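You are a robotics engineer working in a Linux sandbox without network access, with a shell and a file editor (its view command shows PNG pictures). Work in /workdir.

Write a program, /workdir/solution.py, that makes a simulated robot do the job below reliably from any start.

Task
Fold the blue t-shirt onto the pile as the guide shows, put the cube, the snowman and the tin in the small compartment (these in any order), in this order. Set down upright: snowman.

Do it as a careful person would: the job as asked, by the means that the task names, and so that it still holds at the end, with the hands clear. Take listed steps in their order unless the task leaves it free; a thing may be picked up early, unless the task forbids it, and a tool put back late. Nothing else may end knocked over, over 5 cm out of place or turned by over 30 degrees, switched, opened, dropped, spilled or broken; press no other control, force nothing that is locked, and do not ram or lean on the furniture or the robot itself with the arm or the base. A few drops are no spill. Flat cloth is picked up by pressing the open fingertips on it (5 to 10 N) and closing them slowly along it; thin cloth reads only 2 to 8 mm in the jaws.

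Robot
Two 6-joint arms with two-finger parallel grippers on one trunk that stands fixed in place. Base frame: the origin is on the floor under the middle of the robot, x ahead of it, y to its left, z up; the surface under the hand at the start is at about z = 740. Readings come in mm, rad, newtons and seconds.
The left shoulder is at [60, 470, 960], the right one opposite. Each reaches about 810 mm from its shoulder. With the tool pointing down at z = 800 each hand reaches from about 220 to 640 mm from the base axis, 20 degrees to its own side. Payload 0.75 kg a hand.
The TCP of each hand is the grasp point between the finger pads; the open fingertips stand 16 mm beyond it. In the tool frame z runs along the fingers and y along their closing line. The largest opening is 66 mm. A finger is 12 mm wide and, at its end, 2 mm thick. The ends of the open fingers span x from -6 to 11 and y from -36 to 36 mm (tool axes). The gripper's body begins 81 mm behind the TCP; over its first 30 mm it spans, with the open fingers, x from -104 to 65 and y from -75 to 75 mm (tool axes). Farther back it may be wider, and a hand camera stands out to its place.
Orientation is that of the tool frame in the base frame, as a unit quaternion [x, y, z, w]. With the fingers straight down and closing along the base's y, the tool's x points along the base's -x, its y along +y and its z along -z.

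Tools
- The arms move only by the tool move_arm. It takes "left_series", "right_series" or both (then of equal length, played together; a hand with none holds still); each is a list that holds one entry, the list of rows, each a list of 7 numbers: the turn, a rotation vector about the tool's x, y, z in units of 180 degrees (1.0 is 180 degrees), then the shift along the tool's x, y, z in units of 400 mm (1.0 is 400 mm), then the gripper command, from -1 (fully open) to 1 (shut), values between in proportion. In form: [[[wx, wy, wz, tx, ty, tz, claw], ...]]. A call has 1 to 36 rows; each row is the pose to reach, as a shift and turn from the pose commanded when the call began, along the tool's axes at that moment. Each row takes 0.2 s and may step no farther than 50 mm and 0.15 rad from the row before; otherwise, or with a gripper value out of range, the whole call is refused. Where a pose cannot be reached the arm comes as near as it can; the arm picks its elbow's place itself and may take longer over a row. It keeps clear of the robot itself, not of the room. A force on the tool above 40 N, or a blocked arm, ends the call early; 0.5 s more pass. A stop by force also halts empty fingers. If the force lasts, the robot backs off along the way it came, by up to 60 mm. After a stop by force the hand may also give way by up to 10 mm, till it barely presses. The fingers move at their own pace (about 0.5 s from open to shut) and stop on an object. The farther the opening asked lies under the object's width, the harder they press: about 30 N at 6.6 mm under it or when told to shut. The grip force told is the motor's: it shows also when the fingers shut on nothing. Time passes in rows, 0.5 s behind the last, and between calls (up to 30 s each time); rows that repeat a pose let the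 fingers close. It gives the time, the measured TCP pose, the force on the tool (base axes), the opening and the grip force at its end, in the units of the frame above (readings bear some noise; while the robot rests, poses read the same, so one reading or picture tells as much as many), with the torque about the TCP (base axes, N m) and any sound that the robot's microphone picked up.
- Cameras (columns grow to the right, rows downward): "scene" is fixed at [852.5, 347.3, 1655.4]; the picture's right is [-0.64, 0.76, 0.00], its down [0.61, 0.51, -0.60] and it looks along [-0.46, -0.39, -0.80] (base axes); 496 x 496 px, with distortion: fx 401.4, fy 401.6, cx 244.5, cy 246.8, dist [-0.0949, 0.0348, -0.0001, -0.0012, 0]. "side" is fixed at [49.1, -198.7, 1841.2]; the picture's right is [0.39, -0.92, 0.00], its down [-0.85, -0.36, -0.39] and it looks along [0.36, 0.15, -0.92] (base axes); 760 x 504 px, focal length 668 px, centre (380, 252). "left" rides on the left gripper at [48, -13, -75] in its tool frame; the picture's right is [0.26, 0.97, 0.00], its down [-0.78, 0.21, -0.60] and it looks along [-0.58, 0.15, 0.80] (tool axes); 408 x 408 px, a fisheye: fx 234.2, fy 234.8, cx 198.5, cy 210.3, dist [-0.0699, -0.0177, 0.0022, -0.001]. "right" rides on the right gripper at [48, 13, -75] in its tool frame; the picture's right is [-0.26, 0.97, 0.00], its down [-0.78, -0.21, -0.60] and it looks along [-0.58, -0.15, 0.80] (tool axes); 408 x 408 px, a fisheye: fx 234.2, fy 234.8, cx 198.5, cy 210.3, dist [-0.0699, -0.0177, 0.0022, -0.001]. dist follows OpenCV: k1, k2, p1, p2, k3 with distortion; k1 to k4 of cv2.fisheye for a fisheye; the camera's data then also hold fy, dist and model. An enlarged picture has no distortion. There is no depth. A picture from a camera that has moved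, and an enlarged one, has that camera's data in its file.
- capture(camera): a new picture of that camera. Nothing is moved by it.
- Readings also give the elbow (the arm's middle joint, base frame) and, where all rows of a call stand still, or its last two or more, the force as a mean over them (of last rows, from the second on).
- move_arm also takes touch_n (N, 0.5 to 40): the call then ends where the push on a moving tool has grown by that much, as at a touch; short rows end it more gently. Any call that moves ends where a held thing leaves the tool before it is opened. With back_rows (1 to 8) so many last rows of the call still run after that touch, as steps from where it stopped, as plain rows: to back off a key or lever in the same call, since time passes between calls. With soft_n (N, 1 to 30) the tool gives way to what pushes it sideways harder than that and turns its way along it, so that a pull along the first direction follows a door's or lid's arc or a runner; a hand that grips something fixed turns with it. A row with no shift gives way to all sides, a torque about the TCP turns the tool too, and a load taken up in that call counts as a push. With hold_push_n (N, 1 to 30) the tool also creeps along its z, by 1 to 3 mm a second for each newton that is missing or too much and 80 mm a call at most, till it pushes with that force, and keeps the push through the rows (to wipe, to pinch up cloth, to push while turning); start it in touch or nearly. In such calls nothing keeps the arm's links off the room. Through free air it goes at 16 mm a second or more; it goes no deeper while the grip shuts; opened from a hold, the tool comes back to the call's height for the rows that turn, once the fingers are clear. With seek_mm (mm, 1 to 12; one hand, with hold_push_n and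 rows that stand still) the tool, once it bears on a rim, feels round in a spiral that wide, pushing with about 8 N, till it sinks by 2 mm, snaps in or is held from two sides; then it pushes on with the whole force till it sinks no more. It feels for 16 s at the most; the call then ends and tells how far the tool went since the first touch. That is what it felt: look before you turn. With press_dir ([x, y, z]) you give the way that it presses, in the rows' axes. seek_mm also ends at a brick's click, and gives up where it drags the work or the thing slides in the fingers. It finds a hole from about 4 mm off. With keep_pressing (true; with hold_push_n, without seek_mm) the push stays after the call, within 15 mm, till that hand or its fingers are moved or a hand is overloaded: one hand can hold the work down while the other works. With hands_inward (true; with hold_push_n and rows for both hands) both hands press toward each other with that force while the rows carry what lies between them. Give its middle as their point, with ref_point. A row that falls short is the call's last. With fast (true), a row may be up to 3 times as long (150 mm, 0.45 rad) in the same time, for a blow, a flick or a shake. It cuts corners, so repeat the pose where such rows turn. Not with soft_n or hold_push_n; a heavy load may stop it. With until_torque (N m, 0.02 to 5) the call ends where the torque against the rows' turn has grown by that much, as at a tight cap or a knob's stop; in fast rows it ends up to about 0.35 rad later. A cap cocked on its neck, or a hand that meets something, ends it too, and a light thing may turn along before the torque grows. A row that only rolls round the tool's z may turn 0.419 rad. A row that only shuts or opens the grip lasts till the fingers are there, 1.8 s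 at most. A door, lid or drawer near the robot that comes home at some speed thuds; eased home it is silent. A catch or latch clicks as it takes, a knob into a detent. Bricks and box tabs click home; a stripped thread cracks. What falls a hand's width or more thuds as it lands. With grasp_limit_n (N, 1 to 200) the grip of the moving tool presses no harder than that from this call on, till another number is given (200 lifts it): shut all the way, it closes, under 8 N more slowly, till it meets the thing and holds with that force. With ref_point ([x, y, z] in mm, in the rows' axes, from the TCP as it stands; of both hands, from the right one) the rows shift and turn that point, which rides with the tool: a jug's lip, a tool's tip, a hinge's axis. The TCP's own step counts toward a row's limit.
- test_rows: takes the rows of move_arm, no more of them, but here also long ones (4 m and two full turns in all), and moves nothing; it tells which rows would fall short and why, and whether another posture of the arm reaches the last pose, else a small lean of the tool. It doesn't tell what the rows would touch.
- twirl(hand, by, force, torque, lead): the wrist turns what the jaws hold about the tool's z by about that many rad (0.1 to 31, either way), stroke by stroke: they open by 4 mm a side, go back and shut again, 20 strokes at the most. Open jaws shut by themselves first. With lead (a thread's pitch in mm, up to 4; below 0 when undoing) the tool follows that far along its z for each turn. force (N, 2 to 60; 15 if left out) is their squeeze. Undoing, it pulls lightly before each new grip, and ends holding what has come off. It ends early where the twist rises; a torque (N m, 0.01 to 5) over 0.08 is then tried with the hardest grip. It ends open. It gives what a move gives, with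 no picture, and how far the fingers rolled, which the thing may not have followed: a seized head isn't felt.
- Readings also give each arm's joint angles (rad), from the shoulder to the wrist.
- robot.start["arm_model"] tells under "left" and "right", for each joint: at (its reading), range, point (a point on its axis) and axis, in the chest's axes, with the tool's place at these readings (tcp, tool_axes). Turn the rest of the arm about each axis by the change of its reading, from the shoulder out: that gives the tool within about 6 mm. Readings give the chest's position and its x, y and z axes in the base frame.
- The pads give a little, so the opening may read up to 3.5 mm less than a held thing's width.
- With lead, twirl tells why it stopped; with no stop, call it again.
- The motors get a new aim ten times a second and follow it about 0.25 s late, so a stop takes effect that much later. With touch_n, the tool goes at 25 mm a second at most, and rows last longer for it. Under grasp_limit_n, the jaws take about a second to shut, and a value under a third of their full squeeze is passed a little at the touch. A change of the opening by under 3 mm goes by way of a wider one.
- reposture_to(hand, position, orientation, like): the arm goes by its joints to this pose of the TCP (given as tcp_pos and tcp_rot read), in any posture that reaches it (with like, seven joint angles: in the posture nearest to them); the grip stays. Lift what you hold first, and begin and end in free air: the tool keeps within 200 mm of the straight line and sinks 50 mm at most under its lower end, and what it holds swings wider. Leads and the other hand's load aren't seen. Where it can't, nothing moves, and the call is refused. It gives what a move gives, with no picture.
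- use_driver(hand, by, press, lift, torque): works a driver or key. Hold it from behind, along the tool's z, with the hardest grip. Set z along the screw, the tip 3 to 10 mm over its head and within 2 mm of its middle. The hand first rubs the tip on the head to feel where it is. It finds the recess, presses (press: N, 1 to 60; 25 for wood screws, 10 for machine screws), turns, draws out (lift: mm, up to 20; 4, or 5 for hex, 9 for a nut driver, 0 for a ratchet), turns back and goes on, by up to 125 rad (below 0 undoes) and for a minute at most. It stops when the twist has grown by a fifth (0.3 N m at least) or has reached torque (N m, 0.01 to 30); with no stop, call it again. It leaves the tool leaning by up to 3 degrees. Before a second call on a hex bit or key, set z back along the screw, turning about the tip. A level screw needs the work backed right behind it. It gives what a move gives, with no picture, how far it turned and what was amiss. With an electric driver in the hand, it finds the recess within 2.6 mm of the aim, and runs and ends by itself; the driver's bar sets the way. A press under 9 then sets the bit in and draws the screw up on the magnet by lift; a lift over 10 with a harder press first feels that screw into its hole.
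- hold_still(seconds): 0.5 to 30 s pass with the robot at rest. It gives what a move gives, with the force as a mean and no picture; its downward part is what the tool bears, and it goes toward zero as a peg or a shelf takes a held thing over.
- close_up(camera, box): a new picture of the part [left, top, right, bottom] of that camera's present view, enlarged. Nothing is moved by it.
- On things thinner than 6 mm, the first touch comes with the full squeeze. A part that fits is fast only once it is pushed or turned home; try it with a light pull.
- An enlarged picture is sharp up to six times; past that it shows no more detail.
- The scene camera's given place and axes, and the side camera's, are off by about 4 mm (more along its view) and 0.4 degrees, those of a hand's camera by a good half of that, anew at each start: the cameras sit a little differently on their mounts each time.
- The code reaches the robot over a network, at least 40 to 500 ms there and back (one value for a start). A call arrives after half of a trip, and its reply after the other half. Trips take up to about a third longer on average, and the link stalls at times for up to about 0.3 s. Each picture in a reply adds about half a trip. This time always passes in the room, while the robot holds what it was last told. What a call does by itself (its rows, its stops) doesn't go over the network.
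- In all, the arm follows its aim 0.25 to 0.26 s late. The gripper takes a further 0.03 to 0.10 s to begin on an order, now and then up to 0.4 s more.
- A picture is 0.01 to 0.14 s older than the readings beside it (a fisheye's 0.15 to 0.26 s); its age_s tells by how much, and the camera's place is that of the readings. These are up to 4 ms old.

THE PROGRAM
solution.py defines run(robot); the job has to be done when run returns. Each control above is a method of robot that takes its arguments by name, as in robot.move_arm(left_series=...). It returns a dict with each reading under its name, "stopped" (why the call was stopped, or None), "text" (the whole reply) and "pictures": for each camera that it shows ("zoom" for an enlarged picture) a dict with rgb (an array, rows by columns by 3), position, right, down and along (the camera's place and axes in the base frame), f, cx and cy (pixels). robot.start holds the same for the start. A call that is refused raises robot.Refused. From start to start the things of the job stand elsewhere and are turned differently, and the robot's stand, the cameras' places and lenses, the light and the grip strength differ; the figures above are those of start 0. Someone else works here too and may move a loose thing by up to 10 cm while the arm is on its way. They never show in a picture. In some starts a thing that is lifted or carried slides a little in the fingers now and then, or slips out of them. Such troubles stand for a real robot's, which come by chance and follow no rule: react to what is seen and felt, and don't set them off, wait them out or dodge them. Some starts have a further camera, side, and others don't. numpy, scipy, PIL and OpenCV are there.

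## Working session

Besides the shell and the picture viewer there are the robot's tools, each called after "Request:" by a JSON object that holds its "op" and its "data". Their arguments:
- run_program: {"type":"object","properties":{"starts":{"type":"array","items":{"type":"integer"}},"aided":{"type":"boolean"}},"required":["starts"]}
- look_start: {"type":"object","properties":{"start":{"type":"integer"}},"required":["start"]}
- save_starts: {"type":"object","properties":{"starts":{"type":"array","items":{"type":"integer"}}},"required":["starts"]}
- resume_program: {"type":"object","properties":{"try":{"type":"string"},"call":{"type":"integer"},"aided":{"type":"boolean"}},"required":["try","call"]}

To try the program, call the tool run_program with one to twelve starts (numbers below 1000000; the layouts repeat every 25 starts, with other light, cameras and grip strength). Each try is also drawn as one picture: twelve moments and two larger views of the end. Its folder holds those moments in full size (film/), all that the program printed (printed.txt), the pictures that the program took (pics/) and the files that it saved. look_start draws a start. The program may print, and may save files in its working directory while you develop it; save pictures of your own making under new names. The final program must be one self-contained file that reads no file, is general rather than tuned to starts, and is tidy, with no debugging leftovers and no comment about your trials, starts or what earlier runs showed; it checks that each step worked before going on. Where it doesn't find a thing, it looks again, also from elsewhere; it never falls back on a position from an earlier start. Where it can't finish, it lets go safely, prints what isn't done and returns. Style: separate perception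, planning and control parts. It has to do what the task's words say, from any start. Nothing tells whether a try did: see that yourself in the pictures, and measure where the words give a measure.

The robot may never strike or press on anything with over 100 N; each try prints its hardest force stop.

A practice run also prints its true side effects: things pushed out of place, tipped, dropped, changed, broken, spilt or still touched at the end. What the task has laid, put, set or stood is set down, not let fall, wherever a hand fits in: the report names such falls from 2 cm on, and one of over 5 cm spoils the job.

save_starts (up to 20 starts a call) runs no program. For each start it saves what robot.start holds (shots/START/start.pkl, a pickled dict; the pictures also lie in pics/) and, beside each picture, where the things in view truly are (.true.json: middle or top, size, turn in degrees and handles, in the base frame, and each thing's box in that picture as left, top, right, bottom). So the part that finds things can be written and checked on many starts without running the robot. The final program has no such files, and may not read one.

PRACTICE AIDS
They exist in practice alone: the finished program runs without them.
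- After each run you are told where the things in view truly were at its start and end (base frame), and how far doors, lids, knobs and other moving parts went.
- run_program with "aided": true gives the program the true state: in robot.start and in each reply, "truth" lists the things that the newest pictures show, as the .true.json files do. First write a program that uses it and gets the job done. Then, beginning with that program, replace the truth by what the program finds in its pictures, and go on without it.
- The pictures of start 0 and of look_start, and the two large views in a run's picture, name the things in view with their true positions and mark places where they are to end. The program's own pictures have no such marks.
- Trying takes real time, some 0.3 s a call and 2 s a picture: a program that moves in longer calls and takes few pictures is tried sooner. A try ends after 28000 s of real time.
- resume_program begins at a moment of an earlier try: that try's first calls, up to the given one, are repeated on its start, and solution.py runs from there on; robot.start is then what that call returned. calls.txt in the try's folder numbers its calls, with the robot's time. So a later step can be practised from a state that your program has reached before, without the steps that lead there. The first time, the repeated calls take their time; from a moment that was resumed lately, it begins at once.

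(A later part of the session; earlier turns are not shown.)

```bash
cd /workdir && cat dev/y_common.py dev/z_smooth.py dev/dbg.py
```

```text
# dev harness for the Job
def hook(owner,name,after=None,before=None):
    f=owner[name] if isinstance(owner,dict) else getattr(owner,name)
    def g(*a,**k):
        if before: before(*a,**k)
        try: r=f(*a,**k)
        except Exception as e:
            if not getattr(e,'noted',0): 
                e.noted=1; note(f'!! {name}:',repr(e)[:200]); S['bad']=S.get('bad',0)+1
                if S['bad']>S.get('most',5) or S.get('tops',0)>S.get('most_tops',13): raise RuntimeError('too many troubles')
            raise
        if after: after(r,*a,**k)
        return r
    if isinstance(owner,dict): owner[name]=g
    else: setattr(owner,name,g)
G=globals(); S=dict(n=0)
def pics(V): return [[dict(p.__dict__) for p in v] for v in V]
def tag(name): S['n']+=1; S['tag']=f"{S['n']:02d}{name}"; return S['tag']
def looked(V,rig,centre,radius,height=420.,hands=HANDS,tiles=2):
    if S.get('tops',0)>S.get('most_tops',14): raise RuntimeError('too many rounds')
    S['V']=V; S['look']=(np.array(centre),radius,height,hands); S['k']=S.get('k',0)+1
    keep(f"look{S['k']:03d}",dict(V=pics(V),look=S['look'],things=dict(rig.robot.things),offset=rig.arms['left'].calibration.x[9:12]))
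hook(G,'look_down',looked)
def flat_view(name,z,V=None,c=None,rad=None):
    g=Grid.around(S['look'][0] if c is None else c,rad or S['look'][1],1.0); save(name,bright(g.view((V or S['V'])[-1],z)[0]))
def shirt_seen(s,sight,z=TABLE+4):
    S['tops']=S.get('tops',0)+1; name=f"top{S['tops']-1}"; flat_view(name,z); log(sight.rig,f"{name} look{S['k']} area={len(s.points)} "+truth_shirt(sight.rig))
hook(Sight,'see_shirt',shirt_seen)
hook(Sight,'__init__',lambda r,s,rig: note('edge',s.edge,'near',r0(s.near),'guide',r0([*rig.guide.origin,rig.guide.angle]),'offset',r0(rig.arms['left'].calibration.x[9:12])))
def tr(rig,name):
    t=rig.robot.things.get(name); return t and (r0(t['centre']),t.get('yaw'),t.get('tilt'))
hook(Sight,'see_hamper',lambda H,s,*a,**k: log(s.rig,f"hamper look{S['k']} {r0([*H.origin,H.angle])} c={H.contrast:.2f} true={tr(s.rig,'brown gift hamper')}"))
hook(Sight,'best_sighting',lambda t,s,kind,p,c,r,*a,**k: t.score>0.3 and note(f"  {kind.name} look{S['k']} r={r:.0f} {r0([*t.xy,t.angle])} s={t.score:.2f} true={tr(s.rig,kind.name)}"))
hook(G,'pinch',lambda r,rig,grips,*a,**k: log(rig,'pinch '+' '.join(f"yaw{yaw_of(g.rotation):.0f}/lean{lean_of(g.rotation):.0f}" for g in grips.values()),*grips))
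hook(G,'stretch',lambda r,rig,*a: log(rig,f'stretch {r:.0f}'))
hook(G,'pick_up',lambda r,rig,p: log(rig,f'picked {p.thing.kind.name}','left'),lambda rig,p: note(f"plan {p.thing.kind.name} cost={p.cost:.0f} lean={lean_of(p.take[1]):.0f} yaw={yaw_of(p.take[1]):.0f}->{yaw_of(p.put[1]):.0f} goal={r0(p.goal)}"))
hook(G,'set_down',lambda r,rig,p: log(rig,'set'))
hook(G,'slide_hamper',lambda r,rig,H,poses: log(rig,f'slid {r0(poses[-1])}'))
hook(G,'trailing_corner',lambda r,s: note('trailing',r0(r[0]),r[1]))
def dragged(s,job,twist): S['drags']=S.get('drags',0)+1; flat_view(f"drag{S['drags']-1}",745)
hook(Job,'drag_out',dragged)
hook(Shirt,'square_end',lambda r,s,*a: note('hem',r and (r0([*s.frame.origin,s.frame.angle,s.width,s.length]),[len(s.sleeve(i)) for i in (1,-1)],s.print_shows)))
for n_ in ('bring_to_middle','lay_by_sleeves','lay_by_shoulders','fold','see_packet','park','load','turn_hamper','move_hamper','free_hands'): hook(Job,n_,before=(lambda n_: lambda job,*a: log(job.rig,n_))(n_))
hook(Rig,'play')
def main(robot,body):
    rig=begin(robot); job=Job(rig)
    try: body(job)
    except Exception: note(traceback.format_exc())
    log(rig,'end')
def pile_frame(job):
    H=job.sight.hamper; return Frame(H.world(*job.pile[0]),H.angle+job.pile[1])
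def low_view(rig,hand,name,c,z):
    arm=rig.arms[hand]; toward=bearing(arm.chain,c); stand_by(rig,'left' if hand=='right' else 'right')
    for back in range(200,330,10):
        eye=at(np.array(c[:2])-back*direction(toward),z+125); rot=tool(toward,np.degrees(np.arctan2(back,125))-18); p=eye-rot@(48,0,-91)
        if arm.chain.strain(p,rot[:,2])<0: break
    else: eye=at(np.array(c[:2])-200*direction(toward),z+150); rot=eased(arm.chain,eye,tool(toward,25)); p=eye-rot@(48,0,-91); rot=eased(arm.chain,p,rot)
    rig.travel(**{hand:Step(p,rot,OPEN)}); rig.wait(); ring=np.array([at(c[:2]+115*direction(a),z) for a in range(0,360,20)])
    save(name,bright(hand_views(rig,hand,ring)[0].rgb))
def measure(job,name):
    rig=job.rig; P=pile_frame(job); V=look_down(rig,P.origin,170,380); flat_view(name,795,V,P.origin,130); g=Grid.around(P.origin,140)
    B=Folded(g.where(filled(largest(footprint(g,V,792)))),P.angle); T=rig.robot.things; t=T['blue baby t-shirt']; teal=T['folded teal baby t-shirt']
    F=Frame(teal['centre'],teal['yaw']+90); note(name,'look',S['k'],'blue',r0([*P.local(B.frame.origin),B.frame.angle-P.angle,B.length,B.width]),'top',t['top_z'],'corners',r0(F.local(np.array(t['corners']))),'neck',r0(F.local(t['neck'])))
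    low_view(rig,'left',name+'_low',P.origin,795)
def smooth(job):
    rig=job.rig; measure(job,'pile0'); P=pile_frame(job); mode=rig.number%2
    for hand in HANDS:
        arm=rig.arms[hand]; steps=[]; stand_by(rig,'left' if hand=='right' else 'right')
        for u in (-48,0,48):
            p=P.world(u,-SIDE[hand]*24); rot=eased(arm.chain,at(p,800),leaned(arm.chain,at(p,800),tool(P.angle-180)))
            a,b=(56,56) if mode==0 else (10,66)
            steps+=[Step(at(p,845),rot,a),Step(at(p,789+3*mode),speed=110),Step(opening=b,seconds=0.3+0.4*mode),Step(at(p,845),speed=200)]
        rig.travel(**{hand:steps[0]}); rig.move(**{hand:steps[1:]})
    note('smooth mode',mode); measure(job,'pile1')
Job.smooth=smooth
def laid(r,rig,*a): scene_shot(rig,'t_laid',at((rig.arms['left'].position+rig.arms['right'].position)/2,800),170)
def body(job):
    v=job.rig.number%3; Carry.BITE,Carry.SCOOP,Carry.SPREAD=[(28.,30.,0.),(22.,36.,0.),(24.,30.,5.)][v]; note('carry variant',v)
    job.do()
    for h in HANDS: stand_by(job.rig,h)
    job.sight.see_hamper(with_shirt=True); flat_view('final',770)
def run(robot): main(robot,body)
# ---- development helpers
import pickle, time, sys, os, traceback
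T0=time.time()
class Spy:
    def __init__(s,robot):
        s.r=robot; s.start=robot.start; s.Refused=robot.Refused; s.truth=robot.start.get('truth'); s.n=0; s.t=robot.start.get('time_s',0); s.last=robot.start; s.things={}
        for t in s.truth or []: s.things[t['name']]=t
    def __getattr__(s,name):
        f=getattr(s.r,name)
        def call(**k):
            s.n+=1; r=f(**k); s.t=r.get('time_s',s.t)
            if 'time_s' in r: s.last=r
            for t in r.get('truth') or []: s.things[t['name']]=t
            return r
        return call
def r1(v): return np.round(np.asarray(v,float),1).tolist()
def r0(v): return np.round(np.asarray(v,float)).astype(int).tolist()
def log(rig,tag,*hands):
    s=f"[{rig.robot.n} t={rig.robot.t} real={time.time()-T0:.0f}] {tag}"
    for h in hands:
        a=rig.arms[h]; p,R=a.pose(); s+=f" | {h[0]} aim={r0(a.position)} d={r1(p-a.position)} rot={r1(np.degrees(turn_vector(R@a.rotation.T)))} F={r0(a.force)} gap={a.gap} q={r0(np.degrees(a.q))}"
    note(s)
def keep(name,obj): pickle.dump(obj,open(name+'.pkl','wb'))
def save(name,im): cv2.imwrite(name+'.jpg',np.ascontiguousarray(im[...,::-1]) if im.ndim==3 else im,[1,92])
def note(*a):
    with open('log.txt','a') as f: print(*a,file=f)
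def truth_shirt(rig):
    t=rig.robot.things.get('blue baby t-shirt')
    return '' if not t else f"hem={r0(t['own_corners'][:2])} sl={r0(t['own_corners'][2:])} neck={r0(t['neck'])} open={t.get('lies_open')} top={t.get('top_z')}"
def scene_shot(rig,name,c,rad):
    for cam in ('scene','side'):
        if cam not in rig.fixed: continue
        P=rig.fixed[cam]; c=np.array(c,float); u=P.project(c); k=P.focal[0]*rad/norm(c-P.position); H,W=P.rgb.shape[:2]
        try:
            r=rig.robot.close_up(camera=cam,box=[int(v) for v in (max(0,u[0]-k),max(0,u[1]-k),min(W,u[0]+k),min(H,u[1]+k))])
            im=r['pictures']['zoom']['rgb']; o=(im.shape[1]-im.shape[0])//2; save(f'{name}_{cam}',bright(im[:,o:o+im.shape[0]]))
        except Exception as e: note('no shot',e)
def bright(im): return np.clip(im*(215/np.percentile(im,97)),0,255).astype(np.uint8)
def begin(robot):
    import re
    number=int(re.search(r'start(\d+)',os.getcwd()).group(1)); f=f'/workdir/cache/start{number}.pkl'; spy=Spy(robot)
    resumed='arm_model' not in robot.start or robot.start.get('time_s',0)>0
    if resumed: spy.start=pickle.load(open(f,'rb'))
    else: pickle.dump(dict(robot.start),open(f,'wb'))
    fixed={c:Picture(p) for c,p in spy.start['pictures'].items() if c in('scene','side')}
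    rig=Rig(spy); rig.fixed=fixed; rig.number=number; rig.resumed=resumed
    if resumed:
        rig.wait()
        for a in rig.arms.values(): a.opening=a.gap
    return rig
def T(rig):
    t=rig.robot.things['blue baby t-shirt']; c=np.array(t['own_corners'])[:,:2]
    return dict(h1=c[0],h2=c[1],s1=c[2],s2=c[3],neck=np.array(t['neck'][:2]))
```

Request:
{"op": "run_program", "data": {"starts": [100,101,102,104,107,108,110,111,112,116,118,123], "aided": true}}

```text
start 100: the program ran to its end; ended at 576 s after 350 calls; force stops 0; side effects: none; picture: runs/018_start100/film.png
truly, at the start (base frame, mm): blue baby t-shirt middle [438.0, 39.0, 760.0], its own corners (two of the hem, then the upper outer ends) [[389.0, 40.0, 741.0], [419.0, 50.0, 742.0], [369.0, 41.0, 743.0], [488.0, 2.0, 741.0]], the middle of its top edge [416.0, 105.0, 742.0], 28% lying open; cube middle [342.0, 300.0, 758.0], turned 49.0 degrees; small compartment top [565.0, -412.0, 744.0], turned -108.0 degrees; snowman middle [516.0, 292.0, 771.0], turned -76.0 degrees; tin middle [523.0, 126.0, 752.0], turned 71.0 degrees; folded teal baby t-shirt middle [409.0, -367.0, 774.0], turned -106.0 degrees; folded red baby t-shirt middle [417.0, -374.0, 754.0], turned -109.0 degrees
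truly, at the end (base frame, mm): blue baby t-shirt middle [394.0, -365.0, 795.0], its own corners (two of the hem, then the upper outer ends) [[485.0, -345.0, 798.0], [440.0, -447.0, 793.0], [393.0, -351.0, 791.0], [393.0, -320.0, 790.0]], the middle of its top edge [475.0, -402.0, 790.0], 33% lying open; cube middle [564.0, -423.0, 762.0], turned -107.0 degrees; small compartment top [562.0, -418.0, 744.0], turned -107.0 degrees; snowman middle [543.0, -480.0, 775.0], turned 99.0 degrees; tin middle [581.0, -353.0, 756.0], turned -77.0 degrees; folded teal baby t-shirt middle [407.0, -376.0, 774.0], turned -106.0 degrees; folded red baby t-shirt middle [415.0, -382.0, 754.0], turned -109.0 degrees; brown gift hamper middle [453.0, -384.0, 752.0], turned -107.0 degrees

start 101: the program ran to its end; ended at 705 s after 409 calls; force stops 0; side effects: none; picture: runs/018_start101/film.png
truly, at the start (base frame, mm): blue baby t-shirt middle [435.0, -105.0, 760.0], its own corners (two of the hem, then the upper outer ends) [[400.0, -70.0, 741.0], [429.0, -84.0, 742.0], [386.0, -56.0, 743.0], [447.0, -166.0, 741.0]], the middle of its top edge [464.0, -41.0, 742.0], 29% lying open; cube middle [404.0, 295.0, 758.0], turned 91.0 degrees; small compartment top [601.0, -447.0, 744.0], turned -116.0 degrees; snowman middle [294.0, 238.0, 771.0], turned -119.0 degrees; tin middle [444.0, 97.0, 752.0], turned 144.0 degrees; folded teal baby t-shirt middle [453.0, -381.0, 774.0], turned -114.0 degrees; folded red baby t-shirt middle [461.0, -384.0, 754.0], turned -117.0 degrees; brown gift hamper middle [499.0, -397.0, 752.0], turned -116.0 degrees
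truly, at the end (base frame, mm): blue baby t-shirt middle [435.0, -375.0, 793.0], its own corners (two of the hem, then the upper outer ends) [[537.0, -341.0, 796.0], [462.0, -461.0, 793.0], [445.0, -372.0, 789.0], [453.0, -332.0, 789.0]], the middle of its top edge [509.0, -428.0, 786.0], 35% lying open; cube middle [595.0, -457.0, 762.0], turned -116.0 degrees; small compartment top [596.0, -450.0, 744.0], turned -116.0 degrees; snowman middle [565.0, -512.0, 775.0], turned 63.0 degrees; tin middle [621.0, -399.0, 756.0], turned -11.0 degrees; folded teal baby t-shirt middle [449.0, -385.0, 774.0], turned -114.0 degrees; folded red baby t-shirt middle [457.0, -389.0, 754.0], turned -117.0 degrees; brown gift hamper middle [494.0, -401.0, 752.0], turned -116.0 degrees; folding guide middle [841.0, -260.0, 873.0], turned -100.0 degrees

start 102: the program ran to its end; ended at 921 s after 515 calls; force stops 0; side effects: gt tee is still touched; picture: runs/018_start102/film.png
truly, at the start (base frame, mm): blue baby t-shirt middle [510.0, -116.0, 760.0], its own corners (two of the hem, then the upper outer ends) [[462.0, -107.0, 741.0], [494.0, -102.0, 742.0], [442.0, -103.0, 743.0], [554.0, -160.0, 741.0]], the middle of its top edge [499.0, -47.0, 742.0], 28% lying open; cube middle [433.0, 159.0, 758.0], turned 166.0 degrees; small compartment top [606.0, -390.0, 744.0], turned -88.0 degrees; snowman middle [462.0, 319.0, 771.0], turned 121.0 degrees; tin middle [561.0, 71.0, 752.0], turned 70.0 degrees; folded teal baby t-shirt middle [444.0, -402.0, 774.0], turned -86.0 degrees; folded red baby t-shirt middle [453.0, -396.0, 754.0], turned -89.0 degrees; brown gift hamper middle [492.0, -395.0, 752.0], turned -88.0 degrees
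truly, at the end (base frame, mm): blue baby t-shirt middle [450.0, -112.0, 797.0], its own corners (two of the hem, then the upper outer ends) [[517.0, -129.0, 751.0], [493.0, 18.0, 741.0], [450.0, 3.0, 752.0], [435.0, -239.0, 958.0]], the middle of its top edge [500.0, -191.0, 768.0], 30% lying open; cube middle [454.0, 422.0, 758.0], turned 173.0 degrees; small compartment top [606.0, -390.0, 744.0], turned -88.0 degrees; snowman middle [462.0, 319.0, 771.0], turned 121.0 degrees; tin middle [575.0, 392.0, 752.0], turned 107.0 degrees; folded teal baby t-shirt middle [444.0, -402.0, 774.0], turned -86.0 degrees; folded red baby t-shirt middle [453.0, -396.0, 754.0], turned -89.0 degrees; brown gift hamper middle [492.0, -395.0, 752.0], turned -88.0 degrees; folding guide middle [834.0, -25.0, 873.0], turned -99.0 degrees

start 104: the program ran to its end; ended at 903 s after 502 calls; force stops 0; side effects: gt tee is still touched; picture: runs/018_start104/film.png
truly, at the start (base frame, mm): blue baby t-shirt middle [531.0, -68.0, 760.0], its own corners (two of the hem, then the upper outer ends) [[494.0, -35.0, 741.0], [524.0, -48.0, 742.0], [480.0, -21.0, 743.0], [545.0, -129.0, 741.0]], the middle of its top edge [557.0, -4.0, 742.0], 28% lying open; cube middle [463.0, 178.0, 758.0], turned -109.0 degrees; small compartment top [596.0, -360.0, 744.0], turned -82.0 degrees; snowman middle [352.0, 106.0, 771.0], turned -91.0 degrees; tin middle [580.0, 320.0, 752.0], turned -5.0 degrees
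truly, at the end (base frame, mm): blue baby t-shirt middle [455.0, -107.0, 801.0], its own corners (two of the hem, then the upper outer ends) [[385.0, -33.0, 742.0], [382.0, -96.0, 742.0], [435.0, -237.0, 953.0], [527.0, 16.0, 746.0]], the middle of its top edge [448.0, -173.0, 775.0], 29% lying open; cube middle [508.0, 396.0, 758.0], turned -101.0 degrees; small compartment top [596.0, -360.0, 744.0], turned -82.0 degrees; snowman middle [385.0, 396.0, 771.0], turned -59.0 degrees; tin middle [580.0, 320.0, 752.0], turned -5.0 degrees; folded teal baby t-shirt middle [436.0, -388.0, 774.0], turned -81.0 degrees; folded red baby t-shirt middle [445.0, -378.0, 754.0], turned -83.0 degrees; brown gift hamper middle [483.0, -376.0, 752.0], turned -82.0 degrees; folding guide middle [826.0, -199.0, 873.0], turned -75.0 degrees

start 107: the program ran to its end; ended at 677 s after 380 calls; force stops 0; side effects: none; picture: runs/018_start107/film.png
truly, at the start (base frame, mm): blue baby t-shirt middle [577.0, -95.0, 760.0], its own corners (two of the hem, then the upper outer ends) [[539.0, -64.0, 741.0], [569.0, -75.0, 742.0], [524.0, -50.0, 743.0], [594.0, -155.0, 741.0]], the middle of its top edge [601.0, -30.0, 742.0], 28% lying open; cube middle [657.0, 213.0, 758.0], turned 25.0 degrees; small compartment top [617.0, -369.0, 744.0], turned -70.0 degrees; snowman middle [512.0, 175.0, 771.0], turned -138.0 degrees; tin middle [431.0, 134.0, 752.0], turned 32.0 degrees; folded teal baby t-shirt middle [467.0, -430.0, 774.0], turned -68.0 degrees; folded red baby t-shirt middle [473.0, -418.0, 754.0], turned -71.0 degrees; brown gift hamper middle [510.0, -408.0, 752.0], turned -70.0 degrees
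truly, at the end (base frame, mm): blue baby t-shirt middle [459.0, -409.0, 792.0], its own corners (two of the hem, then the upper outer ends) [[510.0, -325.0, 782.0], [566.0, -480.0, 794.0], [445.0, -383.0, 796.0], [462.0, -401.0, 789.0]], the middle of its top edge [540.0, -399.0, 792.0], 32% lying open; cube middle [620.0, -369.0, 762.0], turned -69.0 degrees; small compartment top [618.0, -369.0, 744.0], turned -70.0 degrees; snowman middle [639.0, -430.0, 775.0], turned 99.0 degrees; tin middle [597.0, -305.0, 756.0], turned -48.0 degrees; folded teal baby t-shirt middle [467.0, -429.0, 774.0], turned -69.0 degrees; folded red baby t-shirt middle [473.0, -417.0, 754.0], turned -72.0 degrees; brown gift hamper middle [510.0, -408.0, 752.0], turned -70.0 degrees

start 108: the program ran to its end; ended at 427 s after 273 calls; force stops 0; side effects: gt box was pushed out of place; gt tee is still touched; picture: runs/018_start108/film.png
truly, at the start (base frame, mm): blue baby t-shirt middle [637.0, -142.0, 760.0], its own corners (two of the hem, then the upper outer ends) [[592.0, -122.0, 741.0], [623.0, -125.0, 742.0], [573.0, -114.0, 743.0], [669.0, -195.0, 741.0]], the middle of its top edge [641.0, -73.0, 742.0], 28% lying open; cube middle [547.0, 265.0, 758.0], turned 72.0 degrees; small compartment top [657.0, -464.0, 744.0], turned -86.0 degrees; snowman middle [501.0, 137.0, 771.0], turned -139.0 degrees; tin middle [619.0, 44.0, 752.0], turned 60.0 degrees
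truly, at the end (base frame, mm): blue baby t-shirt middle [489.0, -204.0, 834.0], its own corners (two of the hem, then the upper outer ends) [[474.0, -197.0, 924.0], [392.0, -259.0, 788.0], [459.0, -157.0, 810.0], [474.0, -202.0, 847.0]], the middle of its top edge [441.0, -203.0, 901.0], 18% lying open; cube middle [535.0, 394.0, 758.0], turned 81.0 degrees; small compartment top [297.0, -224.0, 744.0], turned 89.0 degrees; snowman middle [448.0, 453.0, 771.0], turned -112.0 degrees; tin middle [599.0, 485.0, 752.0], turned 48.0 degrees; folded teal baby t-shirt middle [459.0, -221.0, 774.0], turned 91.0 degrees; folded red baby t-shirt middle [451.0, -224.0, 754.0], turned 88.0 degrees; brown gift hamper middle [411.0, -225.0, 752.0], turned 89.0 degrees; folding guide middle [856.0, -259.0, 873.0], turned -95.0 degrees

start 110: the program ran to its end; ended at 889 s after 505 calls; force stops 0; side effects: none; picture: runs/018_start110/film.png
truly, at the start (base frame, mm): blue baby t-shirt middle [427.0, -124.0, 760.0], its own corners (two of the hem, then the upper outer ends) [[386.0, -97.0, 741.0], [417.0, -105.0, 742.0], [370.0, -86.0, 743.0], [450.0, -182.0, 741.0]], the middle of its top edge [444.0, -57.0, 742.0], 28% lying open; cube middle [530.0, 238.0, 758.0], turned 173.0 degrees; small compartment top [573.0, -389.0, 744.0], turned -94.0 degrees; snowman middle [594.0, 25.0, 771.0], turned -3.0 degrees; tin middle [321.0, 318.0, 752.0], turned -135.0 degrees; folded teal baby t-shirt middle [411.0, -383.0, 774.0], turned -93.0 degrees; folded red baby t-shirt middle [419.0, -383.0, 754.0], turned -95.0 degrees; brown gift hamper middle [459.0, -381.0, 752.0], turned -94.0 degrees
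truly, at the end (base frame, mm): blue baby t-shirt middle [411.0, -383.0, 794.0], its own corners (two of the hem, then the upper outer ends) [[482.0, -322.0, 794.0], [472.0, -448.0, 790.0], [432.0, -362.0, 794.0], [413.0, -393.0, 789.0]], the middle of its top edge [501.0, -395.0, 779.0], 32% lying open; cube middle [578.0, -389.0, 762.0], turned -3.0 degrees; small compartment top [572.0, -388.0, 744.0], turned -93.0 degrees; snowman middle [568.0, -452.0, 775.0], turned 177.0 degrees; tin middle [578.0, -328.0, 756.0], turned 72.0 degrees; folded teal baby t-shirt middle [408.0, -383.0, 774.0], turned -92.0 degrees; folded red baby t-shirt middle [416.0, -383.0, 754.0], turned -95.0 degrees; brown gift hamper middle [458.0, -381.0, 752.0], turned -93.0 degrees; folding guide middle [792.0, -119.0, 873.0], turned -76.0 degrees

start 111: the program ran to its end; ended at 904 s after 479 calls; force stops 0; side effects: gt box was pushed out of place; gt tee is still touched; picture: runs/018_start111/film.png
truly, at the start (base frame, mm): blue baby t-shirt middle [391.0, -52.0, 760.0], its own corners (two of the hem, then the upper outer ends) [[342.0, -50.0, 741.0], [373.0, -41.0, 742.0], [322.0, -49.0, 743.0], [441.0, -90.0, 741.0]], the middle of its top edge [370.0, 14.0, 742.0], 28% lying open; cube middle [342.0, 268.0, 758.0], turned -87.0 degrees; small compartment top [624.0, -281.0, 744.0], turned -86.0 degrees; snowman middle [344.0, 182.0, 771.0], turned -175.0 degrees; tin middle [524.0, 141.0, 752.0], turned 18.0 degrees; folded teal baby t-shirt middle [462.0, -298.0, 774.0], turned -84.0 degrees; folded red baby t-shirt middle [472.0, -291.0, 754.0], turned -87.0 degrees; brown gift hamper middle [510.0, -289.0, 752.0], turned -86.0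 degrees; folding guide middle [721.0, 68.0, 873.0], turned -90.0 degrees
truly, at the end (base frame, mm): blue baby t-shirt middle [417.0, -233.0, 900.0], its own corners (two of the hem, then the upper outer ends) [[413.0, -247.0, 905.0], [426.0, -220.0, 987.0], [355.0, -259.0, 862.0], [476.0, -231.0, 741.0]], the middle of its top edge [395.0, -247.0, 851.0], 14% lying open; cube middle [356.0, 395.0, 758.0], turned -105.0 degrees; small compartment top [621.0, -384.0, 744.0], turned -86.0 degrees; snowman middle [484.0, 391.0, 771.0], turned -140.0 degrees; tin middle [603.0, 422.0, 752.0], turned 42.0 degrees; folded teal baby t-shirt middle [460.0, -399.0, 774.0], turned -85.0 degrees; folded red baby t-shirt middle [470.0, -393.0, 754.0], turned -88.0 degrees; brown gift hamper middle [508.0, -391.0, 752.0], turned -86.0 degrees; folding guide middle [721.0, 68.0, 873.0], turned -90.0 degrees

start 112: the program ran to its end; ended at 420 s after 259 calls; force stops 0; side effects: gt box was pushed out of place; gt tee is still touched; picture: runs/018_start112/film.png
truly, at the start (base frame, mm): blue baby t-shirt middle [576.0, -44.0, 760.0], its own corners (two of the hem, then the upper outer ends) [[536.0, -14.0, 741.0], [567.0, -24.0, 742.0], [520.0, -2.0, 743.0], [595.0, -103.0, 741.0]], the middle of its top edge [596.0, 23.0, 742.0], 28% lying open; cube middle [621.0, 335.0, 758.0], turned -12.0 degrees; small compartment top [659.0, -415.0, 744.0], turned -102.0 degrees; snowman middle [479.0, 160.0, 771.0], turned -13.0 degrees; tin middle [457.0, 302.0, 752.0], turned -6.0 degrees; folded teal baby t-shirt middle [499.0, -385.0, 774.0], turned -101.0 degrees; folded red baby t-shirt middle [507.0, -391.0, 754.0], turned -104.0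 degrees; brown gift hamper middle [547.0, -391.0, 752.0], turned -102.0 degrees
truly, at the end (base frame, mm): blue baby t-shirt middle [521.0, -225.0, 824.0], its own corners (two of the hem, then the upper outer ends) [[543.0, -138.0, 765.0], [559.0, -134.0, 745.0], [487.0, -148.0, 767.0], [500.0, -302.0, 845.0]], the middle of its top edge [484.0, -267.0, 883.0], 26% lying open; cube middle [621.0, 335.0, 758.0], turned -12.0 degrees; small compartment top [301.0, -246.0, 744.0], turned 89.0 degrees; snowman middle [513.0, 390.0, 771.0], turned 6.0 degrees; tin middle [457.0, 302.0, 752.0], turned -6.0 degrees; folded teal baby t-shirt middle [462.0, -243.0, 774.0], turned 91.0 degrees; folded red baby t-shirt middle [454.0, -246.0, 754.0], turned 88.0 degrees; brown gift hamper middle [415.0, -248.0, 752.0], turned 89.0 degrees; folding guide middle [853.0, -147.0, 873.0], turned -91.0 degrees

start 116: the program ran to its end; ended at 885 s after 501 calls; force stops 5, the hardest at 40 N; side effects: none; picture: runs/018_start116/film.png
truly, at the start (base frame, mm): blue baby t-shirt middle [493.0, -101.0, 760.0], its own corners (two of the hem, then the upper outer ends) [[447.0, -83.0, 741.0], [479.0, -84.0, 742.0], [429.0, -75.0, 743.0], [527.0, -152.0, 741.0]], the middle of its top edge [495.0, -31.0, 742.0], 28% lying open; cube middle [282.0, 168.0, 758.0], turned -54.0 degrees; small compartment top [583.0, -357.0, 744.0], turned -80.0 degrees; snowman middle [314.0, 95.0, 771.0], turned 157.0 degrees; tin middle [318.0, -21.0, 752.0], turned 170.0 degrees; folded teal baby t-shirt middle [424.0, -391.0, 774.0], turned -79.0 degrees; folded red baby t-shirt middle [433.0, -379.0, 754.0], turned -81.0 degrees; brown gift hamper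 middle [471.0, -377.0, 752.0], turned -80.0 degrees
truly, at the end (base frame, mm): blue baby t-shirt middle [392.0, 3.0, 746.0], its own corners (two of the hem, then the upper outer ends) [[312.0, -198.0, 743.0], [413.0, -32.0, 742.0], [311.0, 215.0, 744.0], [545.0, -113.0, 744.0]], the middle of its top edge [488.0, 97.0, 742.0], 68% lying open; cube middle [328.0, 397.0, 758.0], turned -17.0 degrees; small compartment top [583.0, -357.0, 744.0], turned -80.0 degrees; snowman middle [455.0, 396.0, 771.0], turned -154.0 degrees; tin middle [570.0, 427.0, 752.0], turned -135.0 degrees; folded red baby t-shirt middle [433.0, -379.0, 754.0], turned -81.0 degrees; folded teal baby t-shirt middle [424.0, -391.0, 774.0], turned -79.0 degrees; brown gift hamper middle [471.0, -377.0, 752.0], turned -80.0 degrees

start 118: the program ran to its end; ended at 1285 s after 657 calls; force stops 0; side effects: gt tee is still touched; picture: runs/018_start118/film.png
truly, at the start (base frame, mm): blue baby t-shirt middle [415.0, -122.0, 760.0], its own corners (two of the hem, then the upper outer ends) [[369.0, -104.0, 741.0], [401.0, -105.0, 742.0], [351.0, -96.0, 743.0], [450.0, -173.0, 741.0]], the middle of its top edge [417.0, -52.0, 742.0], 28% lying open; cube middle [301.0, -15.0, 758.0], turned -137.0 degrees; small compartment top [553.0, -501.0, 744.0], turned -112.0 degrees; snowman middle [425.0, 164.0, 771.0], turned -175.0 degrees; tin middle [493.0, 85.0, 752.0], turned -63.0 degrees; folded teal baby t-shirt middle [400.0, -446.0, 774.0], turned -110.0 degrees; folded red baby t-shirt middle [408.0, -451.0, 754.0], turned -113.0 degrees; brown gift hamper middle [447.0, -459.0, 752.0], turned -112.0 degrees; folding guide middle [783.0, -121.0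, 873.0], turned -99.0 degrees
truly, at the end (base frame, mm): blue baby t-shirt middle [437.0, -132.0, 794.0], its own corners (two of the hem, then the upper outer ends) [[411.0, -250.0, 961.0], [470.0, -203.0, 753.0], [366.0, -3.0, 744.0], [434.0, -141.0, 741.0]], the middle of its top edge [483.0, -35.0, 742.0], 26% lying open; cube middle [334.0, 445.0, 758.0], turned -95.0 degrees; small compartment top [553.0, -501.0, 744.0], turned -112.0 degrees; snowman middle [421.0, 385.0, 771.0], turned -142.0 degrees; tin middle [544.0, 385.0, 752.0], turned -27.0 degrees; folded teal baby t-shirt middle [400.0, -446.0, 774.0], turned -110.0 degrees; folded red baby t-shirt middle [408.0, -451.0, 754.0], turned -113.0 degrees; brown gift hamper middle [447.0, -459.0, 752.0], turned -112.0 degrees; folding guide middle [783.0, -121.0, 873.0], turned -99.0 degrees

start 123: the program ran to its end; ended at 823 s after 470 calls; force stops 0; side effects: gt tee is still touched; picture: runs/018_start123/film.png
truly, at the start (base frame, mm): blue baby t-shirt middle [462.0, -92.0, 760.0], its own corners (two of the hem, then the upper outer ends) [[414.0, -82.0, 741.0], [446.0, -78.0, 742.0], [394.0, -78.0, 743.0], [506.0, -136.0, 741.0]], the middle of its top edge [452.0, -23.0, 742.0], 28% lying open; cube middle [621.0, 66.0, 758.0], turned 58.0 degrees; small compartment top [619.0, -376.0, 744.0], turned -87.0 degrees; snowman middle [470.0, 228.0, 771.0], turned -61.0 degrees; tin middle [542.0, 105.0, 752.0], turned 13.0 degrees; folded teal baby t-shirt middle [458.0, -391.0, 774.0], turned -85.0 degrees; folded red baby t-shirt middle [468.0, -385.0, 754.0], turned -88.0 degrees; brown gift hamper middle [506.0, -383.0, 752.0], turned -87.0 degrees
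truly, at the end (base frame, mm): blue baby t-shirt middle [449.0, -137.0, 814.0], its own corners (two of the hem, then the upper outer ends) [[505.0, -233.0, 849.0], [454.0, -234.0, 943.0], [468.0, -111.0, 741.0], [380.0, -3.0, 741.0]], the middle of its top edge [500.0, -55.0, 750.0], 27% lying open; cube middle [615.0, 515.0, 758.0], turned 50.0 degrees; small compartment top [619.0, -376.0, 744.0], turned -87.0 degrees; snowman middle [463.0, 394.0, 771.0], turned -42.0 degrees; tin middle [583.0, 395.0, 752.0], turned 51.0 degrees; folded teal baby t-shirt middle [458.0, -391.0, 774.0], turned -85.0 degrees; folded red baby t-shirt middle [468.0, -385.0, 754.0], turned -88.0 degrees; brown gift hamper middle [506.0, -383.0, 752.0], turned -87.0 degrees
```

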